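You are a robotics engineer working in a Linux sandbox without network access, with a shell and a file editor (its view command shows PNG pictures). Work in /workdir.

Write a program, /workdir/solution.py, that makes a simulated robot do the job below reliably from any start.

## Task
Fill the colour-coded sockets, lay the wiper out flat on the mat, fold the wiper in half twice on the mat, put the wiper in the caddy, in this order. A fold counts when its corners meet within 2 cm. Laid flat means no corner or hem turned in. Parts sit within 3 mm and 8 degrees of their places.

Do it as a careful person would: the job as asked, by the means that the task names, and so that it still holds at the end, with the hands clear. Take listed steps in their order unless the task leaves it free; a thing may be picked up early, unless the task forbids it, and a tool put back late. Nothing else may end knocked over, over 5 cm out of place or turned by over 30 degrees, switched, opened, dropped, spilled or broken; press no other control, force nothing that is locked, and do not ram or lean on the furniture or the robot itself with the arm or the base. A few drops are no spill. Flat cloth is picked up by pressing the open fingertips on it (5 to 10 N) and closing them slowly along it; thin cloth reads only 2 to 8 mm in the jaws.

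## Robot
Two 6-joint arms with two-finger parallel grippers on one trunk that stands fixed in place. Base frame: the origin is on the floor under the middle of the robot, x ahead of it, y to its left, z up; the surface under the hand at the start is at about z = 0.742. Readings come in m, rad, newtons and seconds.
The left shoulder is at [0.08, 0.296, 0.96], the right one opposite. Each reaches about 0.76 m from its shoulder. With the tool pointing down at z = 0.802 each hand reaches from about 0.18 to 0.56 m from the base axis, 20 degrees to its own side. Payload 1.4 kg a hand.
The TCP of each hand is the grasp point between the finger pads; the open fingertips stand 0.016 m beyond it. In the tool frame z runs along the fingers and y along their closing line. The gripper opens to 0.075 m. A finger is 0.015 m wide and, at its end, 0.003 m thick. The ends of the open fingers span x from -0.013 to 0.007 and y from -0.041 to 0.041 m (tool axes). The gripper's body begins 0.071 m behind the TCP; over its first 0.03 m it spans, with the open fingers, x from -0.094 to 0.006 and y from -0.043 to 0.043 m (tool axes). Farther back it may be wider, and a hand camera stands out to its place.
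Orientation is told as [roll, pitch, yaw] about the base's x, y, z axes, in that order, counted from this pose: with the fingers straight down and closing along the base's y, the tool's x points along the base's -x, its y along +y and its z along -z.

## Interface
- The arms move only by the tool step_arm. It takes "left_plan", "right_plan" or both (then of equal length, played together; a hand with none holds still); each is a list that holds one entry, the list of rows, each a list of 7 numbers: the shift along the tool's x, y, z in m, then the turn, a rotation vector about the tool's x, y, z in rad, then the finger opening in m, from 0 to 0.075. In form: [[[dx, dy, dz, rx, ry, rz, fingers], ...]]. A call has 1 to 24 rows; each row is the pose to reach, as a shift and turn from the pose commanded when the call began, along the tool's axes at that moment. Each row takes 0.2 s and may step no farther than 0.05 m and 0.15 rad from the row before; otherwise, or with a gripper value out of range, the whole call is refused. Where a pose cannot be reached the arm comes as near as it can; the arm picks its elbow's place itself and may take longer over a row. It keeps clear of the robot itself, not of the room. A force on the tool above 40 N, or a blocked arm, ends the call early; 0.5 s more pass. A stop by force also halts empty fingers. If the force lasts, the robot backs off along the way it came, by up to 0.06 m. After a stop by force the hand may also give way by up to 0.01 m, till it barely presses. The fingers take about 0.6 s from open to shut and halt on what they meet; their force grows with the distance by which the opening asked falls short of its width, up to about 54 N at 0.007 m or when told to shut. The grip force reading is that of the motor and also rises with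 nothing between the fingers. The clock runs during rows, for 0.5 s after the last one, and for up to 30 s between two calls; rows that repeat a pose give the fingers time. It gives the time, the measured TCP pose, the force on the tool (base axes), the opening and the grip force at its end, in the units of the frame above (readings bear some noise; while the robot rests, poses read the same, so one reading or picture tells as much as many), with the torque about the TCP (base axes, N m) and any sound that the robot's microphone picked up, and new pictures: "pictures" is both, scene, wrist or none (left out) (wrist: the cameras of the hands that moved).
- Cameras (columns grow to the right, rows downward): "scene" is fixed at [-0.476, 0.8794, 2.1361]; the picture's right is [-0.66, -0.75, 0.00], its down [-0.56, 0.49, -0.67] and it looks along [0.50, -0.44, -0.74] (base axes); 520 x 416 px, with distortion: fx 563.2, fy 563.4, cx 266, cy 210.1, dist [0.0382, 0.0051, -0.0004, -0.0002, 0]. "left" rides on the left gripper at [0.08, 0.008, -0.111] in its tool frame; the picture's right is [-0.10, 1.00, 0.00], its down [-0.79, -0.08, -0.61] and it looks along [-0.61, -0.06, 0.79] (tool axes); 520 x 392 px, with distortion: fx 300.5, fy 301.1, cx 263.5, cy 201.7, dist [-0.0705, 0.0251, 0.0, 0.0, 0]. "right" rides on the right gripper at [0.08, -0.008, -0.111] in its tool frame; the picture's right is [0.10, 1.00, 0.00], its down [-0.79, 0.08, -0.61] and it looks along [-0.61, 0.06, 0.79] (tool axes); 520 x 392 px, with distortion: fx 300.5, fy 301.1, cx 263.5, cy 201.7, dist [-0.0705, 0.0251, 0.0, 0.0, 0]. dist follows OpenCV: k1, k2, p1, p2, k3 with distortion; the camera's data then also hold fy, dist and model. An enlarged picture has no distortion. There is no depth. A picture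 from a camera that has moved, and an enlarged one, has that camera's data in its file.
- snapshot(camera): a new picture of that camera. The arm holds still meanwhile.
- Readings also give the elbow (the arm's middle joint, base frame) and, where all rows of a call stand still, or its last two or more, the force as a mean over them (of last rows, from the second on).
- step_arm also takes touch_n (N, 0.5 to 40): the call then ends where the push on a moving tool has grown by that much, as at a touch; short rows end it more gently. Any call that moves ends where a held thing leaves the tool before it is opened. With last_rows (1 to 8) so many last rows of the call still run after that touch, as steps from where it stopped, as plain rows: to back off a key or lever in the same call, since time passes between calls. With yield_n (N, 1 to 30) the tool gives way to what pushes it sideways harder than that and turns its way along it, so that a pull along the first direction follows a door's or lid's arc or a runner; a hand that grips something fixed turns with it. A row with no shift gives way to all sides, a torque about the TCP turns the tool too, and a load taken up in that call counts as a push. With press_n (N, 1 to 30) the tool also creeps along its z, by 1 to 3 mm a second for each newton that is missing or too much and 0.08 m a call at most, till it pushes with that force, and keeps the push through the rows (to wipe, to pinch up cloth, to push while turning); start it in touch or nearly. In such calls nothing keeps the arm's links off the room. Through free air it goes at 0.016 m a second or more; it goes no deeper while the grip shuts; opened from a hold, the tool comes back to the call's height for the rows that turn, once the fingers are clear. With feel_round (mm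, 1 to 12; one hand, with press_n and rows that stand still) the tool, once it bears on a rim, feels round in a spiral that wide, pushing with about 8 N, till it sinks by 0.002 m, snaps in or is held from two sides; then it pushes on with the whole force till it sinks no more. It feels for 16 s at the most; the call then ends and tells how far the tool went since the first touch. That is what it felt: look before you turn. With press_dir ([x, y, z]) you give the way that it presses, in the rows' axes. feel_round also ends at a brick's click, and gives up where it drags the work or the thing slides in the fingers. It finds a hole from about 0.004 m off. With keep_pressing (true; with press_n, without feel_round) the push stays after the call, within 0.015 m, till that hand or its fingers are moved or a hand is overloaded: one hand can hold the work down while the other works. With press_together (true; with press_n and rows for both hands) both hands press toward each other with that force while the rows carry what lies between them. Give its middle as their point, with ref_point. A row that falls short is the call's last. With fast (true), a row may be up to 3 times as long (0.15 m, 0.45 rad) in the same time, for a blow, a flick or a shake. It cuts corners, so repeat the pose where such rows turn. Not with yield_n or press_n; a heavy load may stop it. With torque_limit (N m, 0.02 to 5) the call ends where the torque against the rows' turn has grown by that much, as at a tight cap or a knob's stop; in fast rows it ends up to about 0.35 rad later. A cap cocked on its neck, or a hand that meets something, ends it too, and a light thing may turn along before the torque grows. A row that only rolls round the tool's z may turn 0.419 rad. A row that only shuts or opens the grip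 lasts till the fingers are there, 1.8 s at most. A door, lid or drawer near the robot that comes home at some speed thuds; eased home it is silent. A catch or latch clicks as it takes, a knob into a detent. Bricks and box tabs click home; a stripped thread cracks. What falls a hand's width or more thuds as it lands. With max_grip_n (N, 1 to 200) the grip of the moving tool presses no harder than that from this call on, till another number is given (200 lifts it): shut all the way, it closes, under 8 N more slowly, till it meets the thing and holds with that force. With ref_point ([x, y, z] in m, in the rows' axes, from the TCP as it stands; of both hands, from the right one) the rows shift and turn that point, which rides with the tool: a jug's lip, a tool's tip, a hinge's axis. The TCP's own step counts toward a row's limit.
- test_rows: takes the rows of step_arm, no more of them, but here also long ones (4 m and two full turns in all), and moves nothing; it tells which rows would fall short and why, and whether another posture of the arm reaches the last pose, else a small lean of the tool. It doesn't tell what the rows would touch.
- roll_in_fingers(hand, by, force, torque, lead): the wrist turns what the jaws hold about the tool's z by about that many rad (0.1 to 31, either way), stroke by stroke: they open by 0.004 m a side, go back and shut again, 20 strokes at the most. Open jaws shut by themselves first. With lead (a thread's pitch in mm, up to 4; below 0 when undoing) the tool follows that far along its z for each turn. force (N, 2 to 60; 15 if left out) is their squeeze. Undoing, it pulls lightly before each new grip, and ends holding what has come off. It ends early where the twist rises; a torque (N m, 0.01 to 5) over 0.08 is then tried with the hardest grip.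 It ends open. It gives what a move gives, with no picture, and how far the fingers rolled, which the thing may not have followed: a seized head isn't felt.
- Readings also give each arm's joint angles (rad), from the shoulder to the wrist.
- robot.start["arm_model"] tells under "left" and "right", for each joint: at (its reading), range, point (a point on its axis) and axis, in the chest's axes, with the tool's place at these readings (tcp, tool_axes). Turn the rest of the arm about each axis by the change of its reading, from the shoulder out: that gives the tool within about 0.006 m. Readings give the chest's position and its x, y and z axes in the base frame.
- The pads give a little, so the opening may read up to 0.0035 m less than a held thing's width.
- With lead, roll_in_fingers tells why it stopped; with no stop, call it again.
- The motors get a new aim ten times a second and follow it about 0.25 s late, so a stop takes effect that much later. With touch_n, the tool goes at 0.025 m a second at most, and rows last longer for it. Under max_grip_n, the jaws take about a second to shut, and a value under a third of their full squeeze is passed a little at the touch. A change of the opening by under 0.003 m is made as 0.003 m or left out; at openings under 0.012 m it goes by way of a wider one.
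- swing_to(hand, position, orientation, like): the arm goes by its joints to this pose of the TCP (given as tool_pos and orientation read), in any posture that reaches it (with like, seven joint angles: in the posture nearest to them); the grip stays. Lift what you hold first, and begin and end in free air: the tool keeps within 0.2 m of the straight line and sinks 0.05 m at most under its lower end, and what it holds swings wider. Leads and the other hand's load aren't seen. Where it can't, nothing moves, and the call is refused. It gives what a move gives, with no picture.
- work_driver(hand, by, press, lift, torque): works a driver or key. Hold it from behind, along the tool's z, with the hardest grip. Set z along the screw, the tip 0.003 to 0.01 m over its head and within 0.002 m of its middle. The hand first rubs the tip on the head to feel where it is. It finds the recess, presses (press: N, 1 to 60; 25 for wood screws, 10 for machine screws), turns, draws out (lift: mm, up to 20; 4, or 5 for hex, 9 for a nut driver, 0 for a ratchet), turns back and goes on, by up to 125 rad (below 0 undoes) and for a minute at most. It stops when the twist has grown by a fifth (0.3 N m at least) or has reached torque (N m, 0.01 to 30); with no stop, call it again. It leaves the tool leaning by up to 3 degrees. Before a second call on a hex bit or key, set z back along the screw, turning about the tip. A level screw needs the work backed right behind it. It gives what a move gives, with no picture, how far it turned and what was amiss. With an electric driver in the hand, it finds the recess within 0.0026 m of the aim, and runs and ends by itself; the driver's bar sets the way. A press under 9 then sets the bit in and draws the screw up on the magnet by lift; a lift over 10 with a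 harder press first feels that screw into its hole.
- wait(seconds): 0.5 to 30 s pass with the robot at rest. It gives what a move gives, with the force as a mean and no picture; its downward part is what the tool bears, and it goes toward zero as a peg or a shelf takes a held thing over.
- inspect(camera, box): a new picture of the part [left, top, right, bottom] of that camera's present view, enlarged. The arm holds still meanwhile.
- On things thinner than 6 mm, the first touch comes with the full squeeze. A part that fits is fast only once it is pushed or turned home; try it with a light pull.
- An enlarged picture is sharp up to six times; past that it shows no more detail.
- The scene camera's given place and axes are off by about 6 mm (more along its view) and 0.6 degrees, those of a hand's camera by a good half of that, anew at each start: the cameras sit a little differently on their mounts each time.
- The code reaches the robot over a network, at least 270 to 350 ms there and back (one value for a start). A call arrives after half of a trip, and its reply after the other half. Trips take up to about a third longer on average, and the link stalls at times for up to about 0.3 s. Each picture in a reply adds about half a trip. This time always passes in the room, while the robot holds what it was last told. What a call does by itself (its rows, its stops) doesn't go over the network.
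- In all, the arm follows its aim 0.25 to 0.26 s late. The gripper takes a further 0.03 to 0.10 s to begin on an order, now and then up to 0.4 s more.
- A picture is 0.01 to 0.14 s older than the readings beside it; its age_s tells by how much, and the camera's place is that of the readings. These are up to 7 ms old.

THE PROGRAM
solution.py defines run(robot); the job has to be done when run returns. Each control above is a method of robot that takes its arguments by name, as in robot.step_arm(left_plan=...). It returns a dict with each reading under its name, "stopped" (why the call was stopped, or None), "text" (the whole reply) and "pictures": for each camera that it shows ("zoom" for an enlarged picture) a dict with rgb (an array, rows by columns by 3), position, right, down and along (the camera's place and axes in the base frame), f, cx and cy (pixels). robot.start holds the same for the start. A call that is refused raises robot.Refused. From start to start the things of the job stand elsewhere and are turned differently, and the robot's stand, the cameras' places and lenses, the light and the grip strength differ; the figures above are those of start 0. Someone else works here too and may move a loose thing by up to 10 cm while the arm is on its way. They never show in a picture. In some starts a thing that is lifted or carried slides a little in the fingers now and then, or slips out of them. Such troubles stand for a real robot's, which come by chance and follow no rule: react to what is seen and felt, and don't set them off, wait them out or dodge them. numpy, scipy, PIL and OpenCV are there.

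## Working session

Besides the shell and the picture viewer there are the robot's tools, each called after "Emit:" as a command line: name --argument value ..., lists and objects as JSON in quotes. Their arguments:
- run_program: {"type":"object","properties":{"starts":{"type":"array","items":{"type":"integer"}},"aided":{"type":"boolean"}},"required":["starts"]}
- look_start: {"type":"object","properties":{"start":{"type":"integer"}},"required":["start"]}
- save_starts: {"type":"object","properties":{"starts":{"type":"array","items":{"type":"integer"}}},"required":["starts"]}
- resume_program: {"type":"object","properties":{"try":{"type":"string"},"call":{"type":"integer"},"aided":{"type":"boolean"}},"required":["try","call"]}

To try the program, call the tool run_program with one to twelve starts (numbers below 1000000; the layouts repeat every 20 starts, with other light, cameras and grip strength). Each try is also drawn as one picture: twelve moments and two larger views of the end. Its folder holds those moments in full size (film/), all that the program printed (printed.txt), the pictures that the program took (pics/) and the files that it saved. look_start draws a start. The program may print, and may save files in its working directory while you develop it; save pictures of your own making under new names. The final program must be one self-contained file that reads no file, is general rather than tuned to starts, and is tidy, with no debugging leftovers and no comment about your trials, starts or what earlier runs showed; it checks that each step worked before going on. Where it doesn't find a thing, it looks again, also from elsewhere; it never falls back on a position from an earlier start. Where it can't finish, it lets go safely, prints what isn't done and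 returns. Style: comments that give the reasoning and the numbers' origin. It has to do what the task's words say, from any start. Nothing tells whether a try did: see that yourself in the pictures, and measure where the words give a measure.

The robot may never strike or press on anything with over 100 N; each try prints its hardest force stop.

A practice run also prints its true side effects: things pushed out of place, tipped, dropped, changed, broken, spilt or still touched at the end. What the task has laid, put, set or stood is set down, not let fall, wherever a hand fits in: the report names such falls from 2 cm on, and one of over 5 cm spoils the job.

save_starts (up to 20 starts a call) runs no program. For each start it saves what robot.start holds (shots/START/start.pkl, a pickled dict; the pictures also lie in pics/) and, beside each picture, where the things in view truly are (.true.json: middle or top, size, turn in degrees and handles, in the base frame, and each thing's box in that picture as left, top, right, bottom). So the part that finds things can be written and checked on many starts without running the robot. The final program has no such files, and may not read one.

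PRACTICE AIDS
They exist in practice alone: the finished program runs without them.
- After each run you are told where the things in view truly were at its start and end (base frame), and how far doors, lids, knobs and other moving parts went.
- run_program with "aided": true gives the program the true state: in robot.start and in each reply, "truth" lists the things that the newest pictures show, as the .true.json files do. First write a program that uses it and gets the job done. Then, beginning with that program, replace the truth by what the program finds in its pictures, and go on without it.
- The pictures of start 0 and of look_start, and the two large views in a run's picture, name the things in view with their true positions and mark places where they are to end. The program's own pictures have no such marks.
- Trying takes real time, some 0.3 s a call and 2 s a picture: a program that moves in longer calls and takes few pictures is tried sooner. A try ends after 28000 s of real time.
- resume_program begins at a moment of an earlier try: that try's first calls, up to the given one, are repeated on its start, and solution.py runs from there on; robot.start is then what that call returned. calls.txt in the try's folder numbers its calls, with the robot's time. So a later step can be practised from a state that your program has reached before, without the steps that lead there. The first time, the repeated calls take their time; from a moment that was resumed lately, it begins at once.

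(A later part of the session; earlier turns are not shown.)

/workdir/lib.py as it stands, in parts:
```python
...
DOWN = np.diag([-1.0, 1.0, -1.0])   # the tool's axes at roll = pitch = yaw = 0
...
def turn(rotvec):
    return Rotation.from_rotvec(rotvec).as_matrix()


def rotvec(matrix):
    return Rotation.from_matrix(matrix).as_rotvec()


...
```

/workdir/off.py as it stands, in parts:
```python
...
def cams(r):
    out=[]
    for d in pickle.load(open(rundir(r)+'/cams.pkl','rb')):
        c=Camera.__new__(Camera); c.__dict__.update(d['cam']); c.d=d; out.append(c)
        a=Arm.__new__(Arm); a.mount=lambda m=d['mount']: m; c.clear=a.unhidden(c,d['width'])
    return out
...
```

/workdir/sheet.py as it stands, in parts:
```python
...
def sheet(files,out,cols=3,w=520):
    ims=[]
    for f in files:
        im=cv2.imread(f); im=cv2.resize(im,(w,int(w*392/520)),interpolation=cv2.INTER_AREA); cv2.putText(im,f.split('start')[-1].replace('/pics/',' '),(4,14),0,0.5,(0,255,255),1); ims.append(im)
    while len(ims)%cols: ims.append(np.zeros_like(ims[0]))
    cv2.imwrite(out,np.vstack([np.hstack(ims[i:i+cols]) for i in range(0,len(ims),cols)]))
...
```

```bash
cd /workdir && grep -v CP runs/193_start52/trace.txt | cut -c1-120 | tail -8; python - <<'E'
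import pickle,numpy as np,cv2
L=pickle.load(open('runs/193_start52/log.pkl','rb'))
for i in range(200,218):
    n,k,o=L[i]
    if n=='step_arm': print(i,[ (a[0],len(v[0])) for a,v in k.items() if 'plan' in a],o['time_s'],o['right_tool_pos'],o['right_orientation'],o['right_finger_gap'],o['right_ft_force'])
print(L[610][2]['text'][-400:])
C=pickle.load(open('runs/193_start52/cams.pkl','rb'))
ims=[]
def add(c,tag):
    im=cv2.resize(c['cam']['rgb'][...,::-1],(440,332)).copy(); cv2.putText(im,f"{tag} {c['n']} {c['arm']}",(4,14),0,0.5,(0,255,255),1); ims.append(im)
for c in [c for c in C if 192<c['n']<222][:6]: add(c,52)
C=pickle.load(open('runs/193_start132/cams.pkl','rb'))
sel=[c for c in C if 212<c['n']<292]; print([(c['n'],c['arm'][0],round(c['width']*1e3,1)) for c in sel])
for c in [c for c in C if 215<c['n']<500 and c['width']<0.008][:14]: add(c,'132 w%.1f'%(c['width']*1e3))
while len(ims)%4: ims.append(np.zeros_like(ims[0]))
cv2.imwrite('tmp/sheet.png',np.vstack([np.hstack(ims[i:i+4]) for i in range(0,len(ims),4)]))
E
```

```text
510 seen t792 [[249,-326,0],[371,-573,0],[669,-422,-1],[548,-178,1]] top7 w32.6,74.9 | size[335 275] flaw6 [3 3 2 8] err
527 seen t819 [[249,-326,0],[371,-573,0],[669,-422,-1],[548,-178,1]] top7 w32.6,74.6 | size[335 275] flaw7 [2 3 3 8] err
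544 seen t844 [[249,-326,0],[371,-573,0],[669,-422,-1],[548,-178,1]] top7 w32.6,74.6 | size[334 275] flaw7 [5 3 3 8] err
561 seen t871 [[249,-326,0],[371,-573,0],[669,-422,-1],[548,-178,1]] top7 w32.6,74.9 | size[335 275] flaw7 [2 2 3 8] err
578 seen t897 [[249,-326,0],[371,-573,0],[669,-422,-1],[548,-178,1]] top7 w32.6,74.9 | size[334 274] flaw7 [ 5  3  3 10]
595 seen t924 [[249,-326,0],[371,-573,0],[669,-422,-1],[548,-178,1]] top7 w32.6,74.9 | size[334 275] flaw7 [5 2 2 8] err
622 seen t964 [[249,-326,0],[371,-573,0],[669,-422,-1],[548,-178,1]] top7 w32.6,74.9 | size[336 274] flaw6 [6 1 2 8] err
637 seen t987 [[243,-232,2],[386,-468,0],[670,-292,-1],[528,-59,1]] top7 w32.6,74.9 | size[335 273] flaw6 [6 2 3 7] err[
201 [('r', 6)] 312.9 [0.4931, -0.2545, 0.8315] [-0.012, -0.04, 0.168] 0.016 [0.0, 0.8, -0.9]
203 [('r', 4)] 315.3 [0.4937, -0.2526, 0.7869] [-0.012, -0.049, 0.171] 0.016 [0.7, 0.9, 0.4]
204 [('r', 5)] 317.2 [0.4978, -0.2538, 0.7649] [-0.013, -0.031, 0.172] 0.016 [-0.4, 0.2, 0.6]
205 [('r', 11)] 320.3 [0.4733, -0.1334, 0.7685] [0.002, -0.046, 0.328] 0.016 [-1.5, -0.8, -1.1]
206 [('r', 3)] 321.8 [0.4768, -0.1339, 0.7723] [0.003, -0.046, 0.33] 0.016 [3.9, 0.9, -0.3]
207 [('r', 4)] 323.6 [0.4624, -0.1317, 0.8282] [0.022, -0.014, 0.332] 0.016 [0.8, 0.5, -0.2]
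209 [('r', 7)] 327.4 [0.4167, -0.2825, 0.9886] [-0.014, -0.036, 0.091] 0.0749 [-2.6, 0.0, -1.4]
211 [('r', 4)] 329.8 [0.4911, -0.3884, 0.9848] [-0.031, -0.194, -0.148] 0.0749 [-3.1, 0.7, -2.1]
213 [('r', 6)] 332.6 [0.3312, -0.4697, 0.9894] [-0.042, 0.054, -0.485] 0.0749 [-0.2, -1.3, 1.1]
215 [('r', 5)] 335.2 [0.2541, -0.3476, 0.996] [-0.026, 0.071, -0.166] 0.0749 [0.9, -1.2, 0.6]
-0.665, 0.524, 0.0, 1.143, 1.471, 1.628, -0.056]
right_elbow: [0.1801, -0.394, 1.189]
right hand out of reach, approached as far as the arm can: row 3 (row 3: joint 4 at its end (1 is at the shoulder); short by 0.02 m and 0.052 rad)
right joints allow a turn about the tool's z of: [2.094, -2.094]
chest position: [0.0001, 0.0002, 0.96]
chest axes: [[1.0, 0.0, 0.0], [0.0, 1.0, 0.0], [0.0, 0.0, 1.0]]
[(214, 'r', 75.0), (217, 'l', 39.8), (218, 'r', 39.9), (223, 'l', 1.9), (224, 'r', 1.9), (234, 'r', 75.0), (236, 'r', 75.0), (238, 'r', 75.0), (241, 'r', 16.0), (249, 'r', 75.0), (251, 'r', 75.0), (253, 'r', 75.0), (256, 'r', 16.2), (265, 'r', 74.8), (267, 'r', 74.8), (269, 'r', 74.8), (272, 'l', 40.1), (273, 'r', 39.8), (277, 'l', 1.9), (278, 'r', 2.0), (286, 'r', 75.0), (288, 'r', 75.0), (291, 'r', 75.0)]
```

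View /workdir/tmp/sheet.png

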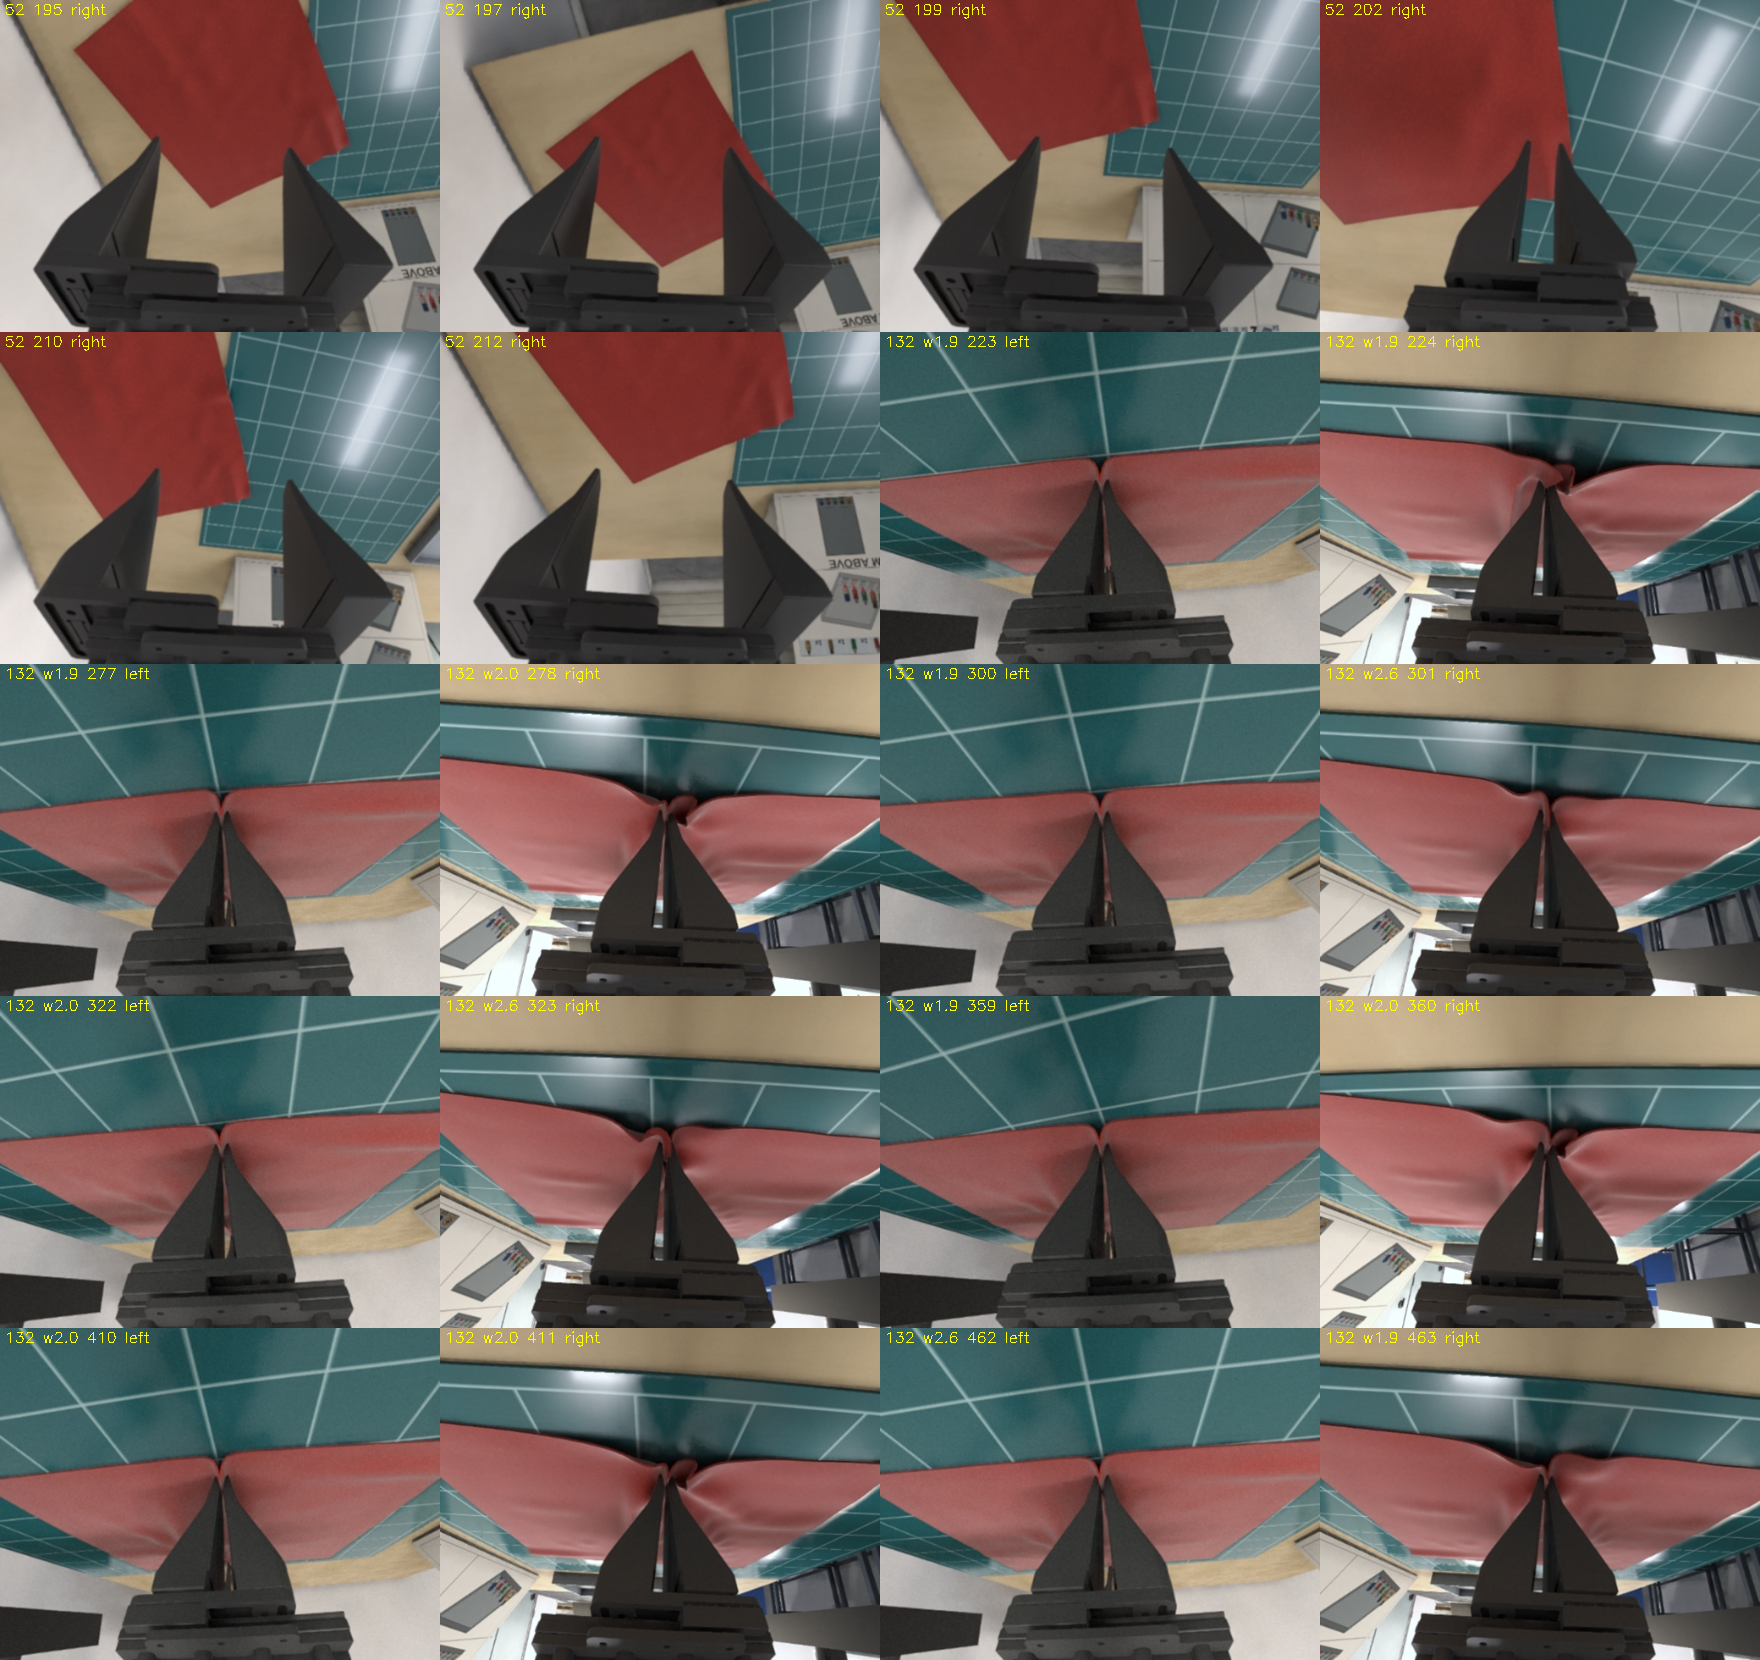

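```bash
cd /workdir && cat > drift.py <<'E'
import pickle,sys,numpy as np
from lib import *
def series(d,arm='right'):
    L=pickle.load(open(d+'/log.pkl','rb'))
    rd=lambda o:(np.array(o[arm+'_tool_pos']),Rotation.from_euler('xyz',o[arm+'_orientation']).as_matrix()@DOWN)
    p,R=rd(L[0][2]); out=[]
    for i,(n,k,o) in enumerate(L):
        if n=='swing_to' and k['hand']==arm: p=np.array(k['position']); R=Rotation.from_euler('xyz',k['orientation']).as_matrix()@DOWN; out.append((i,'SWING'))
        if n=='step_arm':
            if arm+'_plan' in k:
                r=np.array(k[arm+'_plan'][0][-1]); p,R=p+R@r[:3],R@turn(r[3:6])
                q,S=rd(o); out.append((i,len(k[arm+'_plan'][0]),o['time_s'],np.round(q,3).tolist(),'err',np.round((q-p)*1e3,1).tolist(),np.round(np.degrees(rotvec(S@R.T)),1).tolist(),'g',o[arm+'_finger_gap'],'fz',o[arm+'_ft_force'][2],o['stopped']))
            if o['stopped']: p,R=rd(o); out.append((i,'STOP',o['stopped']))
    return out
if __name__=='__main__':
    for r in series(sys.argv[1],sys.argv[4] if len(sys.argv)>4 else 'right'):
        if int(sys.argv[2])<=r[0]<=int(sys.argv[3]): print(*r)
E
python drift.py runs/193_start52 144 208 | cut -c1-170; echo; python drift.py runs/193_start52 596 630 | cut -c1-170 | tail -9; echo; python drift.py runs/193_start132 214 228 | cut -c1-170;  python drift.py runs/193_start132 214 224 left| cut -c1-170
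```

```text
145 6 219.8 [0.371, -0.482, 0.82] err [2.4, -0.4, 3.5] [-0.3, -0.4, 0.6] g 0.0163 fz -0.9 None
147 4 222.1 [0.37, -0.482, 0.772] err [1.5, -0.2, 3.0] [-0.1, -0.2, 0.5] g 0.0163 fz -0.3 None
148 5 224.0 [0.367, -0.481, 0.757] err [2.9, -1.4, 5.3] [-0.3, -0.5, 0.2] g 0.0163 fz 2.9 None
149 7 226.4 [0.301, -0.499, 0.758] err [7.3, -1.3, 4.4] [-0.4, -1.4, 0.2] g 0.016 fz 3.2 None
150 3 228.0 [0.295, -0.5, 0.759] err [-0.4, 0.5, 0.6] [0.1, -0.2, -0.0] g 0.0163 fz 0.6 None
151 4 229.7 [0.294, -0.498, 0.813] err [-1.8, 1.1, -2.8] [0.3, 0.4, 0.0] g 0.0163 fz -1.3 None
153 6 233.4 [0.382, -0.453, 0.975] err [-2.5, 0.3, 0.3] [0.0, -0.5, -0.1] g 0.0749 fz -0.5 None
155 4 235.8 [0.281, -0.443, 0.974] err [-0.1, 2.1, -0.3] [0.1, 0.3, 0.4] g 0.0749 fz 0.3 None
157 6 238.6 [0.458, -0.377, 0.978] err [-0.7, 0.4, 1.3] [-0.0, -0.5, -0.1] g 0.0749 fz 1.3 None
160 6 242.1 [0.574, -0.336, 0.825] err [3.0, -2.0, 7.0] [-0.2, -1.4, -0.4] g 0.04 fz -0.4 None
163 4 246.5 [0.58, -0.335, 0.771] err [-0.4, -2.5, -0.5] [-0.2, 0.0, -0.2] g 0.04 fz 0.0 None
164 5 248.6 [0.581, -0.331, 0.761] err [14.8, -3.7, 28.5] [-0.5, -3.8, -0.0] g 0.04 fz 7.3 None
165 13 252.1 [0.575, -0.34, 0.758] err [6.0, 8.1, 26.4] [0.6, -2.5, 0.2] g 0.0022 fz 11.1 None
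166 2 253.5 [0.569, -0.343, 0.765] err [-15.1, 6.6, 5.9] [1.0, 2.2, 0.1] g 0.0022 fz 9.3 None
168 2 256.0 [0.551, -0.338, 0.773] err [-17.4, 4.6, 7.8] [0.4, 2.4, 0.2] g 0.0019 fz -0.6 None
169 4 257.9 [0.553, -0.338, 0.776] err [-16.0, 4.6, 10.7] [0.7, 2.2, 0.3] g 0.0301 fz -0.5 None
170 4 259.7 [0.538, -0.336, 0.821] err [-14.6, 3.3, 6.9] [0.6, 2.3, 0.1] g 0.0301 fz -0.6 None
171 2 261.1 [0.575, -0.335, 0.898] err [37.7, 1.2, 13.9] [0.4, -10.0, 0.4] g 0.0301 fz -2.1 None
173 9 265.2 [0.43, -0.461, 0.963] err [11.5, -5.2, 10.7] [-1.6, -3.3, 0.7] g 0.0749 fz -0.5 None
176 4 269.9 [0.33, -0.406, 0.969] err [-9.9, 1.7, 15.4] [1.0, 2.5, -0.1] g 0.0749 fz 0.9 None
178 6 272.6 [0.537, -0.4, 0.975] err [20.4, -4.7, 19.7] [-0.8, -7.2, 0.1] g 0.0749 fz -3.5 None
182 7 278.4 [0.567, -0.314, 0.83] err [-15.2, 4.5, 10.8] [1.0, 2.2, -0.1] g 0.04 fz 0.6 None
185 4 282.8 [0.569, -0.313, 0.787] err [-15.0, 6.8, 14.3] [1.0, 1.7, 0.1] g 0.04 fz 0.8 None
186 5 284.7 [0.571, -0.316, 0.76] err [-5.3, 6.5, 27.6] [0.6, -0.8, -0.1] g 0.04 fz 6.0 None
187 13 288.2 [0.57, -0.329, 0.759] err [-9.5, 13.8, 27.3] [1.6, 0.3, 0.4] g 0.0026 fz 3.4 None
188 2 289.5 [0.579, -0.334, 0.769] err [-18.2, 10.5, 8.4] [1.3, 2.7, 0.2] g 0.0026 fz 0.6 None
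190 14 294.0 [0.57, -0.255, 0.773] err [-17.8, 4.1, 9.8] [0.8, 2.3, -0.1] g 0.0026 fz -0.8 None
191 19 298.7 [0.56, -0.22, 0.768] err [-20.1, 4.5, 6.1] [0.5, 2.8, -0.0] g 0.0403 fz -0.8 None
192 4 300.4 [0.545, -0.218, 0.825] err [-15.2, 3.2, 7.9] [0.4, 2.2, 0.3] g 0.0403 fz -1.1 None
194 8 304.4 [0.419, -0.402, 0.986] err [-4.6, 2.4, 11.4] [0.9, 1.7, 0.5] g 0.0749 fz -0.2 None
196 4 306.7 [0.304, -0.389, 0.992] err [-9.3, 3.4, 18.0] [1.2, 2.6, 0.2] g 0.0749 fz 0.2 None
198 6 309.5 [0.47, -0.304, 0.991] err [-7.4, 1.0, 14.1] [1.0, 1.3, -0.3] g 0.0749 fz -0.6 None
201 6 312.9 [0.493, -0.254, 0.832] err [-14.9, 3.3, 14.4] [0.9, 2.2, -0.2] g 0.016 fz -0.9 None
203 4 315.3 [0.494, -0.253, 0.787] err [-14.2, 4.7, 17.0] [1.0, 1.7, -0.0] g 0.016 fz 0.4 None
204 5 317.2 [0.498, -0.254, 0.765] err [-15.5, 6.4, 16.1] [0.8, 1.7, 0.0] g 0.016 fz 0.6 None
205 11 320.3 [0.473, -0.133, 0.768] err [-16.1, 5.1, 18.7] [1.0, 1.4, 0.0] g 0.016 fz -1.1 None
206 3 321.8 [0.477, -0.134, 0.772] err [-17.0, 3.1, 13.3] [0.7, 2.4, 0.2] g 0.016 fz -0.3 None
207 4 323.6 [0.462, -0.132, 0.828] err [-14.4, 2.7, 12.8] [0.5, 2.1, 0.2] g 0.016 fz -0.2 None

616 6 958.8 [0.442, -0.373, 0.952] err [0.1, -1.6, -0.7] [-0.4, -0.4, 0.0] g 0.0749 fz -1.2 None
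618 4 961.2 [0.328, -0.353, 0.953] err [-0.9, -0.3, -0.7] [-0.1, 0.6, 0.3] g 0.0749 fz 0.9 None
620 6 964.1 [0.494, -0.293, 0.956] err [0.5, -0.2, -0.3] [0.3, -0.6, -0.0] g 0.0749 fz 0.8 None
623 6 967.6 [0.483, -0.248, 0.82] err [0.5, -0.8, 2.5] [0.1, -0.4, -0.2] g 0.0154 fz -0.6 None
625 4 970.0 [0.483, -0.247, 0.774] err [1.1, -0.9, 3.4] [0.1, -0.6, -0.1] g 0.0154 fz 0.5 None
626 5 971.9 [0.481, -0.247, 0.76] err [4.0, -1.4, 9.0] [0.0, -0.8, -0.1] g 0.0154 fz 4.2 None
627 11 975.2 [0.467, -0.132, 0.76] err [2.6, -4.6, 9.6] [-0.7, -0.4, -0.2] g 0.0154 fz 3.7 None
628 3 976.7 [0.468, -0.127, 0.762] err [-0.6, -1.7, 2.3] [-0.8, 0.4, 0.0] g 0.0154 fz 0.8 None
629 4 978.4 [0.466, -0.129, 0.812] err [-1.8, -0.6, -4.4] [-0.3, 0.4, -0.0] g 0.0154 fz 0.2 None

216 15 329.2 [0.482, -0.221, 0.822] err [1.3, 0.7, 2.7] [0.0, -0.6, 0.1] g 0.0399 fz -0.5 None
219 3 331.8 [0.483, -0.222, 0.778] err [2.2, -0.2, 2.1] [-0.1, -0.3, 0.1] g 0.0399 fz 0.4 None
220 5 333.7 [0.478, -0.221, 0.763] err [18.4, 6.0, 18.8] [1.5, -3.8, 0.4] g 0.0399 fz 5.7 None
221 13 342.7 [0.478, -0.218, 0.765] err [18.3, 9.1, 21.3] [2.4, -3.9, 0.4] g 0.0048 fz 0.5 stopped in row 9 (left hand): the held thing left the tool; the commanded pose 
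221 STOP stopped in row 9 (left hand): the held thing left the tool; the commanded pose is now the measured one
222 5 344.9 [0.476, -0.22, 0.762] err [16.4, 6.9, 18.4] [1.9, -3.3, 0.3] g 0.0019 fz 7.6 None
225 12 359.2 [0.473, -0.22, 0.764] err [-6.4, 1.5, 1.1] [0.5, 1.4, 0.0] g 0.0401 fz 3.4 None
226 4 360.9 [0.473, -0.22, 0.764] err [-6.4, 1.3, 1.1] [0.5, 1.4, 0.0] g 0.0401 fz 2.1 None
227 4 362.6 [0.469, -0.221, 0.811] err [-3.5, -1.1, -6.4] [-0.7, 1.0, -0.1] g 0.0405 fz -0.5 None
228 2 363.9 [0.466, -0.224, 0.882] err [-3.6, -2.2, -4.8] [-0.6, 0.9, -0.2] g 0.0405 fz -0.3 None
216 15 329.2 [0.491, 0.018, 0.817] err [0.4, 2.5, 4.4] [-0.0, -0.2, 0.3] g 0.0398 fz 0.5 None
219 3 331.8 [0.491, 0.016, 0.772] err [1.0, 0.9, 3.5] [-0.1, -0.3, 0.3] g 0.0398 fz 0.4 None
220 5 333.7 [0.49, 0.016, 0.757] err [15.7, -10.4, 27.0] [-2.9, -3.4, 0.1] g 0.0398 fz 8.9 None
221 13 342.7 [0.492, 0.013, 0.758] err [18.0, -13.5, 28.6] [-3.8, -3.8, 0.2] g 0.0048 fz -0.1 stopped in row 9 (left hand): the held thing left the tool; the commanded po
221 STOP stopped in row 9 (left hand): the held thing left the tool; the commanded pose is now the measured one
222 5 344.9 [0.49, 0.015, 0.756] err [16.4, -11.9, 26.5] [-3.3, -3.7, 0.0] g 0.0019 fz 7.1 None
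```

```bash
cd /workdir && wc -l src/*.py && cat src/20_arm.py
```

```text
   177 src/10_geometry.py
    96 src/15_vision.py
   366 src/20_arm.py
   199 src/30_mat.py
   263 src/50_parts.py
   364 src/55_kitting.py
   124 src/60_wiper.py
   639 src/65_folding.py
    25 src/90_run.py
  2253 total


# ---------------------------------------------------------------------------------------------
# The arms: joint model, calibration and motion
# ---------------------------------------------------------------------------------------------

JOINTS = [0, 1, 3, 4, 5, 6]     # of the seven angles read, the third belongs to no joint
DEG = np.pi / 180

# What is unknown of an arm, as (typical value, spread); both come from fitting this model to
# pictures of the mat's grid.  The wrist's zero points are by far the largest part.
ERRORS = np.array(
    [(0, s * DEG) for s in (0.7, 0.7, 0.7, 4, 2, 3)]                    # 0-5   joint zeros
    + [(0, s) for s in (0.02, 0.015, 0.004)]                            # 6-8   place of the arm's foot
    + [(0, 0.4 * DEG), (-0.9 * DEG, 0.3 * DEG)]                         # 9-10  lean of that foot
    + [(0, s) for s in (0.003, 0.003, 0.005)]                           # 11-13 camera on its mount
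    + [(0, 0.3 * DEG)] * 3                                              # 14-16 turn of that camera
    + [(0.33 * DEG, 0.15 * DEG)] * 2                                    # 17-18 wrist sag per N m
    + [(0.16 * DEG, 0.06 * DEG)])                                       # 19    half the gears' play
STIFFNESS = np.array([80, 80, 80, 12, 12, 12])   # N m per rad, from pressing on the mat
# The open fingers' corners that the camera sees outermost: the opening and one finger's thickness apart.
APEXES = np.array([[0.0065, -0.039, -0.0012], [0.0065, 0.039, -0.0012]])
# Hulls of a shut finger and of the gripper's body, from the fingertips, as the hand's camera shows them.
FINGER = np.array([(x, y, z) for z, far, thick in ((0.001, -0.004, 0.004), (-0.08, -0.068, 0.028))
                   for x in (0.0075, far) for y in (-0.001, thick)])
PALM = np.array([(x, y, z) for x, z, half in ((0.01, -0.073, 0.068), (-0.06, -0.065, 0.068), (-0.06, -0.125, 0.07),
                                              (0.01, -0.11, 0.05)) for y in (-half, half)])
DECK = 0.16, 0.865      # the front and the top of the robot's own deck, as the hands' cameras show them


def hand_room(p, R, opening, points):
    """How far a hand at this pose, with its camera, stays from the nearest of the points."""
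    x, y, z = ((np.reshape(points, (-1, 3)) - p) @ R).T
    y, up = np.abs(y), np.maximum(-z, 0)

    def outside(*gaps):
        return np.linalg.norm([np.maximum(np.maximum(low, high), 0) for low, high in gaps], axis=0)

    # A finger is a wedge: going up, it gains 0.7 mm in breadth and 0.32 mm in thickness per mm.
    finger = outside((-0.013 - 0.7 * up - x, x - 0.008), (opening / 2 - y, y - opening / 2 - 0.003 - 0.32 * up),
                     (z, up - 0.09))
    body = outside((-0.094 - x, x - 0.01), (y - 0.07, 0), (0.072 - up, 0))
    camera = outside((-x, x - 0.1), (y - 0.025, 0), (0.12 - up, 0))
    return np.min([finger, body, camera], initial=1.0)


class Arm:
    """Turns what one arm reads into where its hand truly is, and back."""

    def __init__(self, start, name):
        self.name = name
        self.side = 1 if name == "left" else -1
        model = start["arm_model"][name]
        origin, axes = np.array(start["chest position"]), np.array(start["chest axes"]).T
        self.home = np.array(model["at"])[JOINTS]
        self.limits = np.array(model["range"])[JOINTS]
        self.pivots = origin + np.array(model["point"])[JOINTS] @ axes.T
        self.axes = unit(np.array(model["axis"])[JOINTS] @ axes.T)
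        self.home_R = orthonormal(axes @ np.array(model["tool_axes"]).T)
        self.home_p = origin + axes @ model["tcp"] + self.home_R @ TIP
        self.foot = self.pivots[0, :2]

        self.errors = ERRORS[:, 0].copy()
        self.sightings = []         # (joint angles, their last directions, camera as read, camera as seen)
        self.apex_rays = None       # directions of the open fingertips in the camera's frame
        self.casts = []             # the colour cast of each picture that has shown the table
        self.q = self.home
        self.way = np.zeros(6)
        self.read(start)
        self.command = self.read_p, self.read_R
        self.anchored = False       # whether the command is known exactly
        self.gap = OPEN
        camera = Camera(start["pictures"][name])
        self.lens = camera
        self.mount_p = self.read_R.T @ (camera.p - self.read_p)
        self.mount_R = self.read_R.T @ camera.R

    def read(self, reply):
        def value(key):
            return np.array(reply[f"{self.name}_{key}"], float)

        q = value("joint angles")[JOINTS]
        self.way = np.clip(self.way + (q - self.q) / 0.003, -1, 1)     # the play is crossed in about 0.006 rad
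        self.stretched = min(self.q[2], q[2]) < 0.75
        self.q = q
        self.read_R = Rotation.from_euler("xyz", value("orientation")).as_matrix() @ DOWN
        self.read_p = value("tool_pos") + self.read_R @ TIP
        self.force = value("ft_force")
        self.width = float(value("finger_gap"))

    def chain(self, q):
        """Fingertip pose, joint axes and joint points at the angles q (which may be stacked)."""
        R, t = np.eye(3), np.zeros(3)
        axes, pivots = [], []
        for j in range(6):
            axes.append(np.broadcast_to(R @ self.axes[j], q.shape[:-1] + (3,)))
            pivots.append(np.broadcast_to(R @ self.pivots[j] + t, q.shape[:-1] + (3,)))
            R = R @ turn((q[..., j, None] - self.home[j]) * self.axes[j])
            t = pivots[-1] - R @ self.pivots[j]
        return R @ self.home_p + t, R @ self.home_R, np.stack(axes, -2), np.stack(pivots, -2)

    def correct(self, p, R, q, way=0.0, errors=None):
        """The true fingertip pose for a pose read at the angles q."""
        e = self.errors if errors is None else errors
        p0, R0, axes, pivots = self.chain(q)
        # The hand's weight (about 0.7 kg, 0.1 m behind the tips, and two 0.4 kg motors) bends the
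        # wrist and, where it outweighs friction, settles which side of its play a joint rests on.
        arm = 0.7 * ((p0 + R0 @ [-0.04, 0, -0.106])[..., None, :] - pivots)
        arm[..., 3, :] += 0.4 * (pivots[..., 4, :] + pivots[..., 5, :] - 2 * pivots[..., 3, :])
        arm[..., 4, :] += 0.4 * (pivots[..., 5, :] - pivots[..., 4, :])
        load = (np.cross(arm, -9.81 * UP) * axes).sum(-1) * [1, 0, 0, 1, 1, 1]
        play = e[19] * np.tanh((load - 0.05 * way) / 0.04) * [1, 0, 0, 1, 1, 1]
        p1, R1, _, _ = self.chain(q + e[:6] + load * [0, 0, 0, e[17], e[18], 0] + play)
        lean = turn([e[9], e[10], 0])
        change = lean @ R1 @ np.swapaxes(R0, -1, -2)
        p1 = self.pivots[0] + (p1 - self.pivots[0]) @ lean.T + e[6:9]
        return p1 + (change @ (p - p0)[..., None])[..., 0], change @ R

    @property
    def pose(self):
        return self.correct(self.read_p, self.read_R, self.q, self.way)

    def mount(self, errors=None):
        """The camera's true place and axes in the fingertips' frame."""
        e = self.errors if errors is None else errors
        return self.mount_p + e[11:14], turn(e[14:17]) @ self.mount_R

    def camera_at(self, p, R, camera=None):
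        """This hand's camera with the fingertips truly at the given pose."""
        mount_p, mount_R = self.mount()
        return (camera or self.lens).placed(p + R @ mount_p, R @ mount_R)

    def true_camera(self, picture):
        camera = Camera(picture)
        cast = colour_cast(camera.rgb)
        if cast is not None:
            self.casts.append(cast)
        camera.rgb = without_cast(camera.rgb, np.median(self.casts or [[0, 0]], 0))
        R = camera.R @ self.mount_R.T
        p = camera.p - R @ self.mount_p
        true = self.camera_at(*self.correct(p, R, self.q, self.way), camera)
        true.reading = self.q, self.way, p, R
        true.clear = self.unhidden(camera, self.width)
        if true.p[0] < DECK[0] + 0.02:      # from here the deck may be in the way
            size = camera.rgb.shape[1::-1]
            pixels = plane_grid(np.divide(size, 2), np.divide(size, 2), 4).transpose(1, 0, 2)
            past_deck = (true.on_plane(pixels, DECK[1])[..., 0] > DECK[0] + 0.003).astype(np.uint8)
            true.clear &= cv2.resize(past_deck, size) > 0
        return true

    def unhidden(self, camera, opening):
        """The pixels of this hand's camera that its own gripper leaves free."""
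        view = self.camera_at(np.zeros(3), np.eye(3), camera)
        hidden = np.zeros(camera.rgb.shape[:2], np.uint8)
        for corners in (FINGER + [0, opening / 2, 0], (FINGER + [0, opening / 2, 0]) * [1, -1, 1], PALM):
            cv2.fillConvexPoly(hidden, cv2.convexHull(np.round(view.pixel(corners)).astype(np.int32)), 1)
        return hidden == 0

    def learn(self, seen):
        """Refits the errors with one more picture whose true pose is known."""
        self.sightings.append((*seen.reading, seen.p, seen.R))
        self.refit()

    def refit(self):
        q, way, p, R, seen_p, seen_R = map(np.array, zip(*self.sightings))

        def misfit(scaled, trust):
            e = ERRORS[:, 0] + scaled * ERRORS[:, 1]
            true_p, true_R = self.correct(p, R, q, way, e)
            mount_p, mount_R = self.mount(e)
            # A grid picture gives the camera's pose to about 0.5 mm and 0.1 degrees.
            each = np.hstack([(true_p + true_R @ mount_p - seen_p) / 0.0005,
                              rotvec(true_R @ mount_R @ np.swapaxes(seen_R, 1, 2)) / (0.1 * DEG)])
            rest = [scaled]
            if self.apex_rays is not None:
                rays = self.apex_rays @ mount_R.T
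                rays = rays / rays[:, 2:]
                apex = mount_p + rays.mean(0) * np.ptp(APEXES[:, 1]) / np.ptp(rays[:, 1])
                rest.append((apex - APEXES.mean(0)) / [0.0005, 0.0004, 0.0008])
            return np.concatenate([(each * trust[:, None]).ravel(), *rest])

        scaled, trust = (self.errors - ERRORS[:, 0]) / ERRORS[:, 1], np.ones(len(q))
        for _ in range(3):      # pictures that disagree with the others count for less each round
            scaled = least_squares(misfit, scaled, args=(trust,), max_nfev=4).x
            each = misfit(scaled, np.ones(len(q)))[:6 * len(q)].reshape(-1, 6)
            trust = 1 / np.sqrt(1 + (each ** 2).mean(1) / 4)
        self.errors = ERRORS[:, 0] + scaled * ERRORS[:, 1]

    def solve(self, p, R, q=None):
        """Joint angles, as read, that truly put the fingertips at the pose; None if out of reach."""
        q = self.q if q is None else q
        for _ in range(25):
            p0, R0, axes, pivots = self.chain(q)
            p1, R1 = self.correct(p0, R0, q)
            miss = np.r_[p - p1, 0.2 * rotvec(R @ R1.T)]        # 0.2 m: about the hand's length
            if np.linalg.norm(miss) < 1e-4:
                return q
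            jacobian = np.vstack([np.cross(axes, p0 - pivots).T, 0.2 * axes.T])
            step = np.linalg.solve(jacobian.T @ jacobian + 1e-5 * np.eye(6), jacobian.T @ miss)
            moved = np.clip(q + step * min(1, 0.5 / np.abs(step).max()), *self.limits.T)
            moved[2] = max(moved[2], 0.3)       # the elbow is straight at about 0.24 rad; stay above it
            if np.abs(moved - q).max() < 1e-5:
                break
            q = moved
        return None

    def strain(self, q, force):
        """By how much the soft joints must be commanded past q to press straight down with a force."""
        p, _, axes, pivots = self.chain(q)
        return -force * np.cross(axes, p - pivots)[:, 2] / STIFFNESS

    def ease(self, p, R):
        """How far (rad) the pose keeps every joint from its end and the elbow from straight."""
        q = self.solve(p, R, self.home)
        if q is None:
            return -1.0
        return min((q - self.limits[:, 0]).min(), (self.limits[:, 1] - q).min(), (q[2] - 0.45) / 2)

    def least_lean(self, points, axes, least=0.0):
        """The smallest lean for which the hand, turned to axes(lean), reaches all the points; else 0.7."""
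        for lean in np.arange(least, 0.66, 0.075):
            if all(self.ease(p, axes(lean)) > 0.03 for p in points):
                return lean
        return 0.7

    def least_tilt(self, points, yaw, least=0.0, roll=0.0):
        return self.least_lean(points, lambda tilt: tool(yaw, tilt, roll), least)

    def outward(self, point):
        """The direction in which the arm points when it reaches for a point."""
        return angle_of(np.asarray(point)[:2] - self.foot)


class Rig:
    """Both arms and the robot's calls, in true coordinates."""

    def __init__(self, robot):
        self.robot = robot
        self.left, self.right = self.arms = Arm(robot.start, "left"), Arm(robot.start, "right")
        self.scene = Camera(robot.start["pictures"]["scene"])
        self.mat = None             # the mat's middle, once it is found

    def step(self, rows, **options):
        """One call of step_arm; `rows` maps each arm that moves to its rows."""
        plans = {f"{arm.name}_plan": [[[float(v) for v in row] for row in plan]] for arm, plan in rows.items()}
        try:
            reply = self.robot.step_arm(**plans, pictures="none", **options)
        except self.robot.Refused as refusal:
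            raise Unfinished(f"a move was refused: {refusal}") from None
        for arm in self.arms:
            arm.read(reply)
        for arm, plan in rows.items():
            arm.gap = float(plan[-1][6])
        return reply

    def follow(self, paths, **options):
        """Runs each arm through its list of (place, axes, opening), all lists equally long.

        A fourth entry, if there is one, is a force (N) with which the tips are to press down there.
        Returns why the robot stopped early, or None.
        """
        aims = {}
        for arm, path in paths.items():
            q, aims[arm] = arm.q, []
            for p, R, gap, *press in path:
                q = arm.solve(p, R, q)
                if q is None:
                    raise Unfinished(f"the {arm.name} hand can't reach {np.round(p, 3)}")
                p, R = arm.chain(q + arm.strain(q, sum(press)))[:2]
                aims[arm].append((p - R @ TIP, R, gap))
        rows = {arm: [(arm.command[0] - arm.command[1] @ TIP, arm.command[1], arm.gap)] for arm in aims}
        for i in range(len(path)):      # rows longer than the robot takes (0.05 m, 0.15 rad) are split
            pairs = {arm: (rows[arm][-1], aims[arm][i]) for arm in aims}
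            count = int(max(max(dist(a[0], b[0]) / 0.048, np.linalg.norm(rotvec(a[1].T @ b[1])) / 0.145)
                            for a, b in pairs.values())) + 1
            for arm, (a, b) in pairs.items():
                rows[arm] += [(*between(a, b, (k + 1) / count), b[2]) for k in range(count)]
        for first in range(0, len(rows[arm]) - 1, 24):
            plans = {}
            for arm, plan in rows.items():
                p0, R0, _ = plan[first]
                plans[arm] = [[*(R0.T @ (p - p0)), *rotvec(R0.T @ R), gap] for p, R, gap in plan[first + 1:first + 25]]
            reply = self.step(plans, **options)
            stopped = reply["stopped"] or ("a row fell short" if "short" in reply["text"] else None)
            for arm, plan in rows.items():
                p, R, _ = plan[:first + 25][-1]
                arm.command = p + R @ TIP, R
            if stopped:
                # After a stop the robot takes the places reached as its command, for both arms.
                for arm in self.arms if reply["stopped"] else rows:
                    arm.command, arm.anchored = (arm.read_p, arm.read_R), False
                return stopped
        return None

    def line(self, goals, pace=0.04, hold=0):
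        """Straight paths from the commanded poses to the goals, in rows of at most `pace` m."""
        starts, count = {}, 1
        for arm, (p, R, _) in goals.items():
            q = arm.solve(*arm.correct(*arm.command, arm.q))
            starts[arm] = p0, R0 = arm.correct(*arm.command, arm.q if q is None else q)
            count = max(count, dist(p, p0) / pace, np.linalg.norm(rotvec(R0.T @ R)) / min(0.12, 6 * pace))
        shares = np.r_[np.linspace(0, 1, int(np.ceil(count)) + 1)[1:], np.ones(hold)]
        paths = {}
        for arm, (p, R, gap) in goals.items():
            paths[arm] = [(*between(starts[arm], (p, R), s), arm.gap if gap is None else gap) for s in shares]
        return paths

    def move(self, goals, pace=0.04, hold=0, **options):
        """Moves arms straight to their (place, axes, opening); an opening of None stays."""
        return self.follow(self.line(goals, pace, hold), **options)

    def fly(self, goals, pace=0.04, hold=0, **options):
        """A move that ends in free air, and must not be stopped."""
        stopped = self.move(goals, pace, hold, **options)
        if stopped:
            raise Unfinished(f"a move was cut short: {stopped}")
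        for arm, (p, _, _) in goals.items():
            if not arm.anchored and p[2] > MAT_Z + 0.07:
                self.anchor(arm)

    def withdraw(self, arms, height, pace=0.04):
        """Raises hands to a height.  Where that is out of reach, they come more upright, or else draw in."""
        goals = {}
        for arm in arms:
            p, R = arm.pose
            for share, back in [(share, 0) for share in (0, 0.3, 0.6, 1)] + [(0, 0.015 * k) for k in range(1, 10)]:
                goals[arm] = (at(p[:2] - back * heading(arm.outward(p)), max(p[2], height)),
                              turn(share * np.cross(UP, R[:, 2])) @ R, None)
                if arm.ease(*goals[arm][:2]) > 0.01:
                    break
        self.fly(goals, pace)

    def anchor(self, arm):
        """Rows count from the last command, which a stop leaves uncertain; a swing names it outright."""
        p, R = arm.command
        try:
            reply = self.robot.swing_to(hand=arm.name, position=(p - R @ TIP).tolist(),
                                        orientation=Rotation.from_matrix(R @ DOWN).as_euler("xyz").tolist(),
                                        like=np.insert(arm.q, 2, 0).tolist())
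        except self.robot.Refused:
            return
        arm.read(reply)
        arm.anchored = True

    def allows(self, arm, poses):
        """Whether the robot would take a hand through these poses; it keeps it clear of its own body."""
        (p0, R0), q, rows = arm.command, arm.q, []
        for p, R in poses:
            q = arm.solve(p, R, q)
            if q is None:
                return False
            p, R = arm.chain(q)[:2]
            rows.append([float(v) for v in (*(R0.T @ (p - R @ TIP - p0 + R0 @ TIP)), *rotvec(R0.T @ R), arm.gap)])
        return "short" not in self.robot.test_rows(**{f"{arm.name}_plan": [rows]})["text"]

    def grip(self, openings, rows=3, **options):
        """Sets the fingers without moving the arms."""
        return self.step({arm: [[0] * 6 + [gap]] * rows for arm, gap in openings.items()}, **options)

    def look(self, arm, box=None):
        """A picture from a hand, enlarged to `box` if given, with the camera's true pose."""
        if arm.stretched:       # a move to or from a nearly straight elbow leaves the wrist swinging for a second
            arm.read(self.robot.wait(seconds=1.2))
        if box is None:
            return arm.true_camera(self.robot.snapshot(camera=arm.name)["pictures"][arm.name])
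        return arm.true_camera(self.robot.inspect(camera=arm.name, box=[int(v) for v in box])["pictures"]["zoom"])
```

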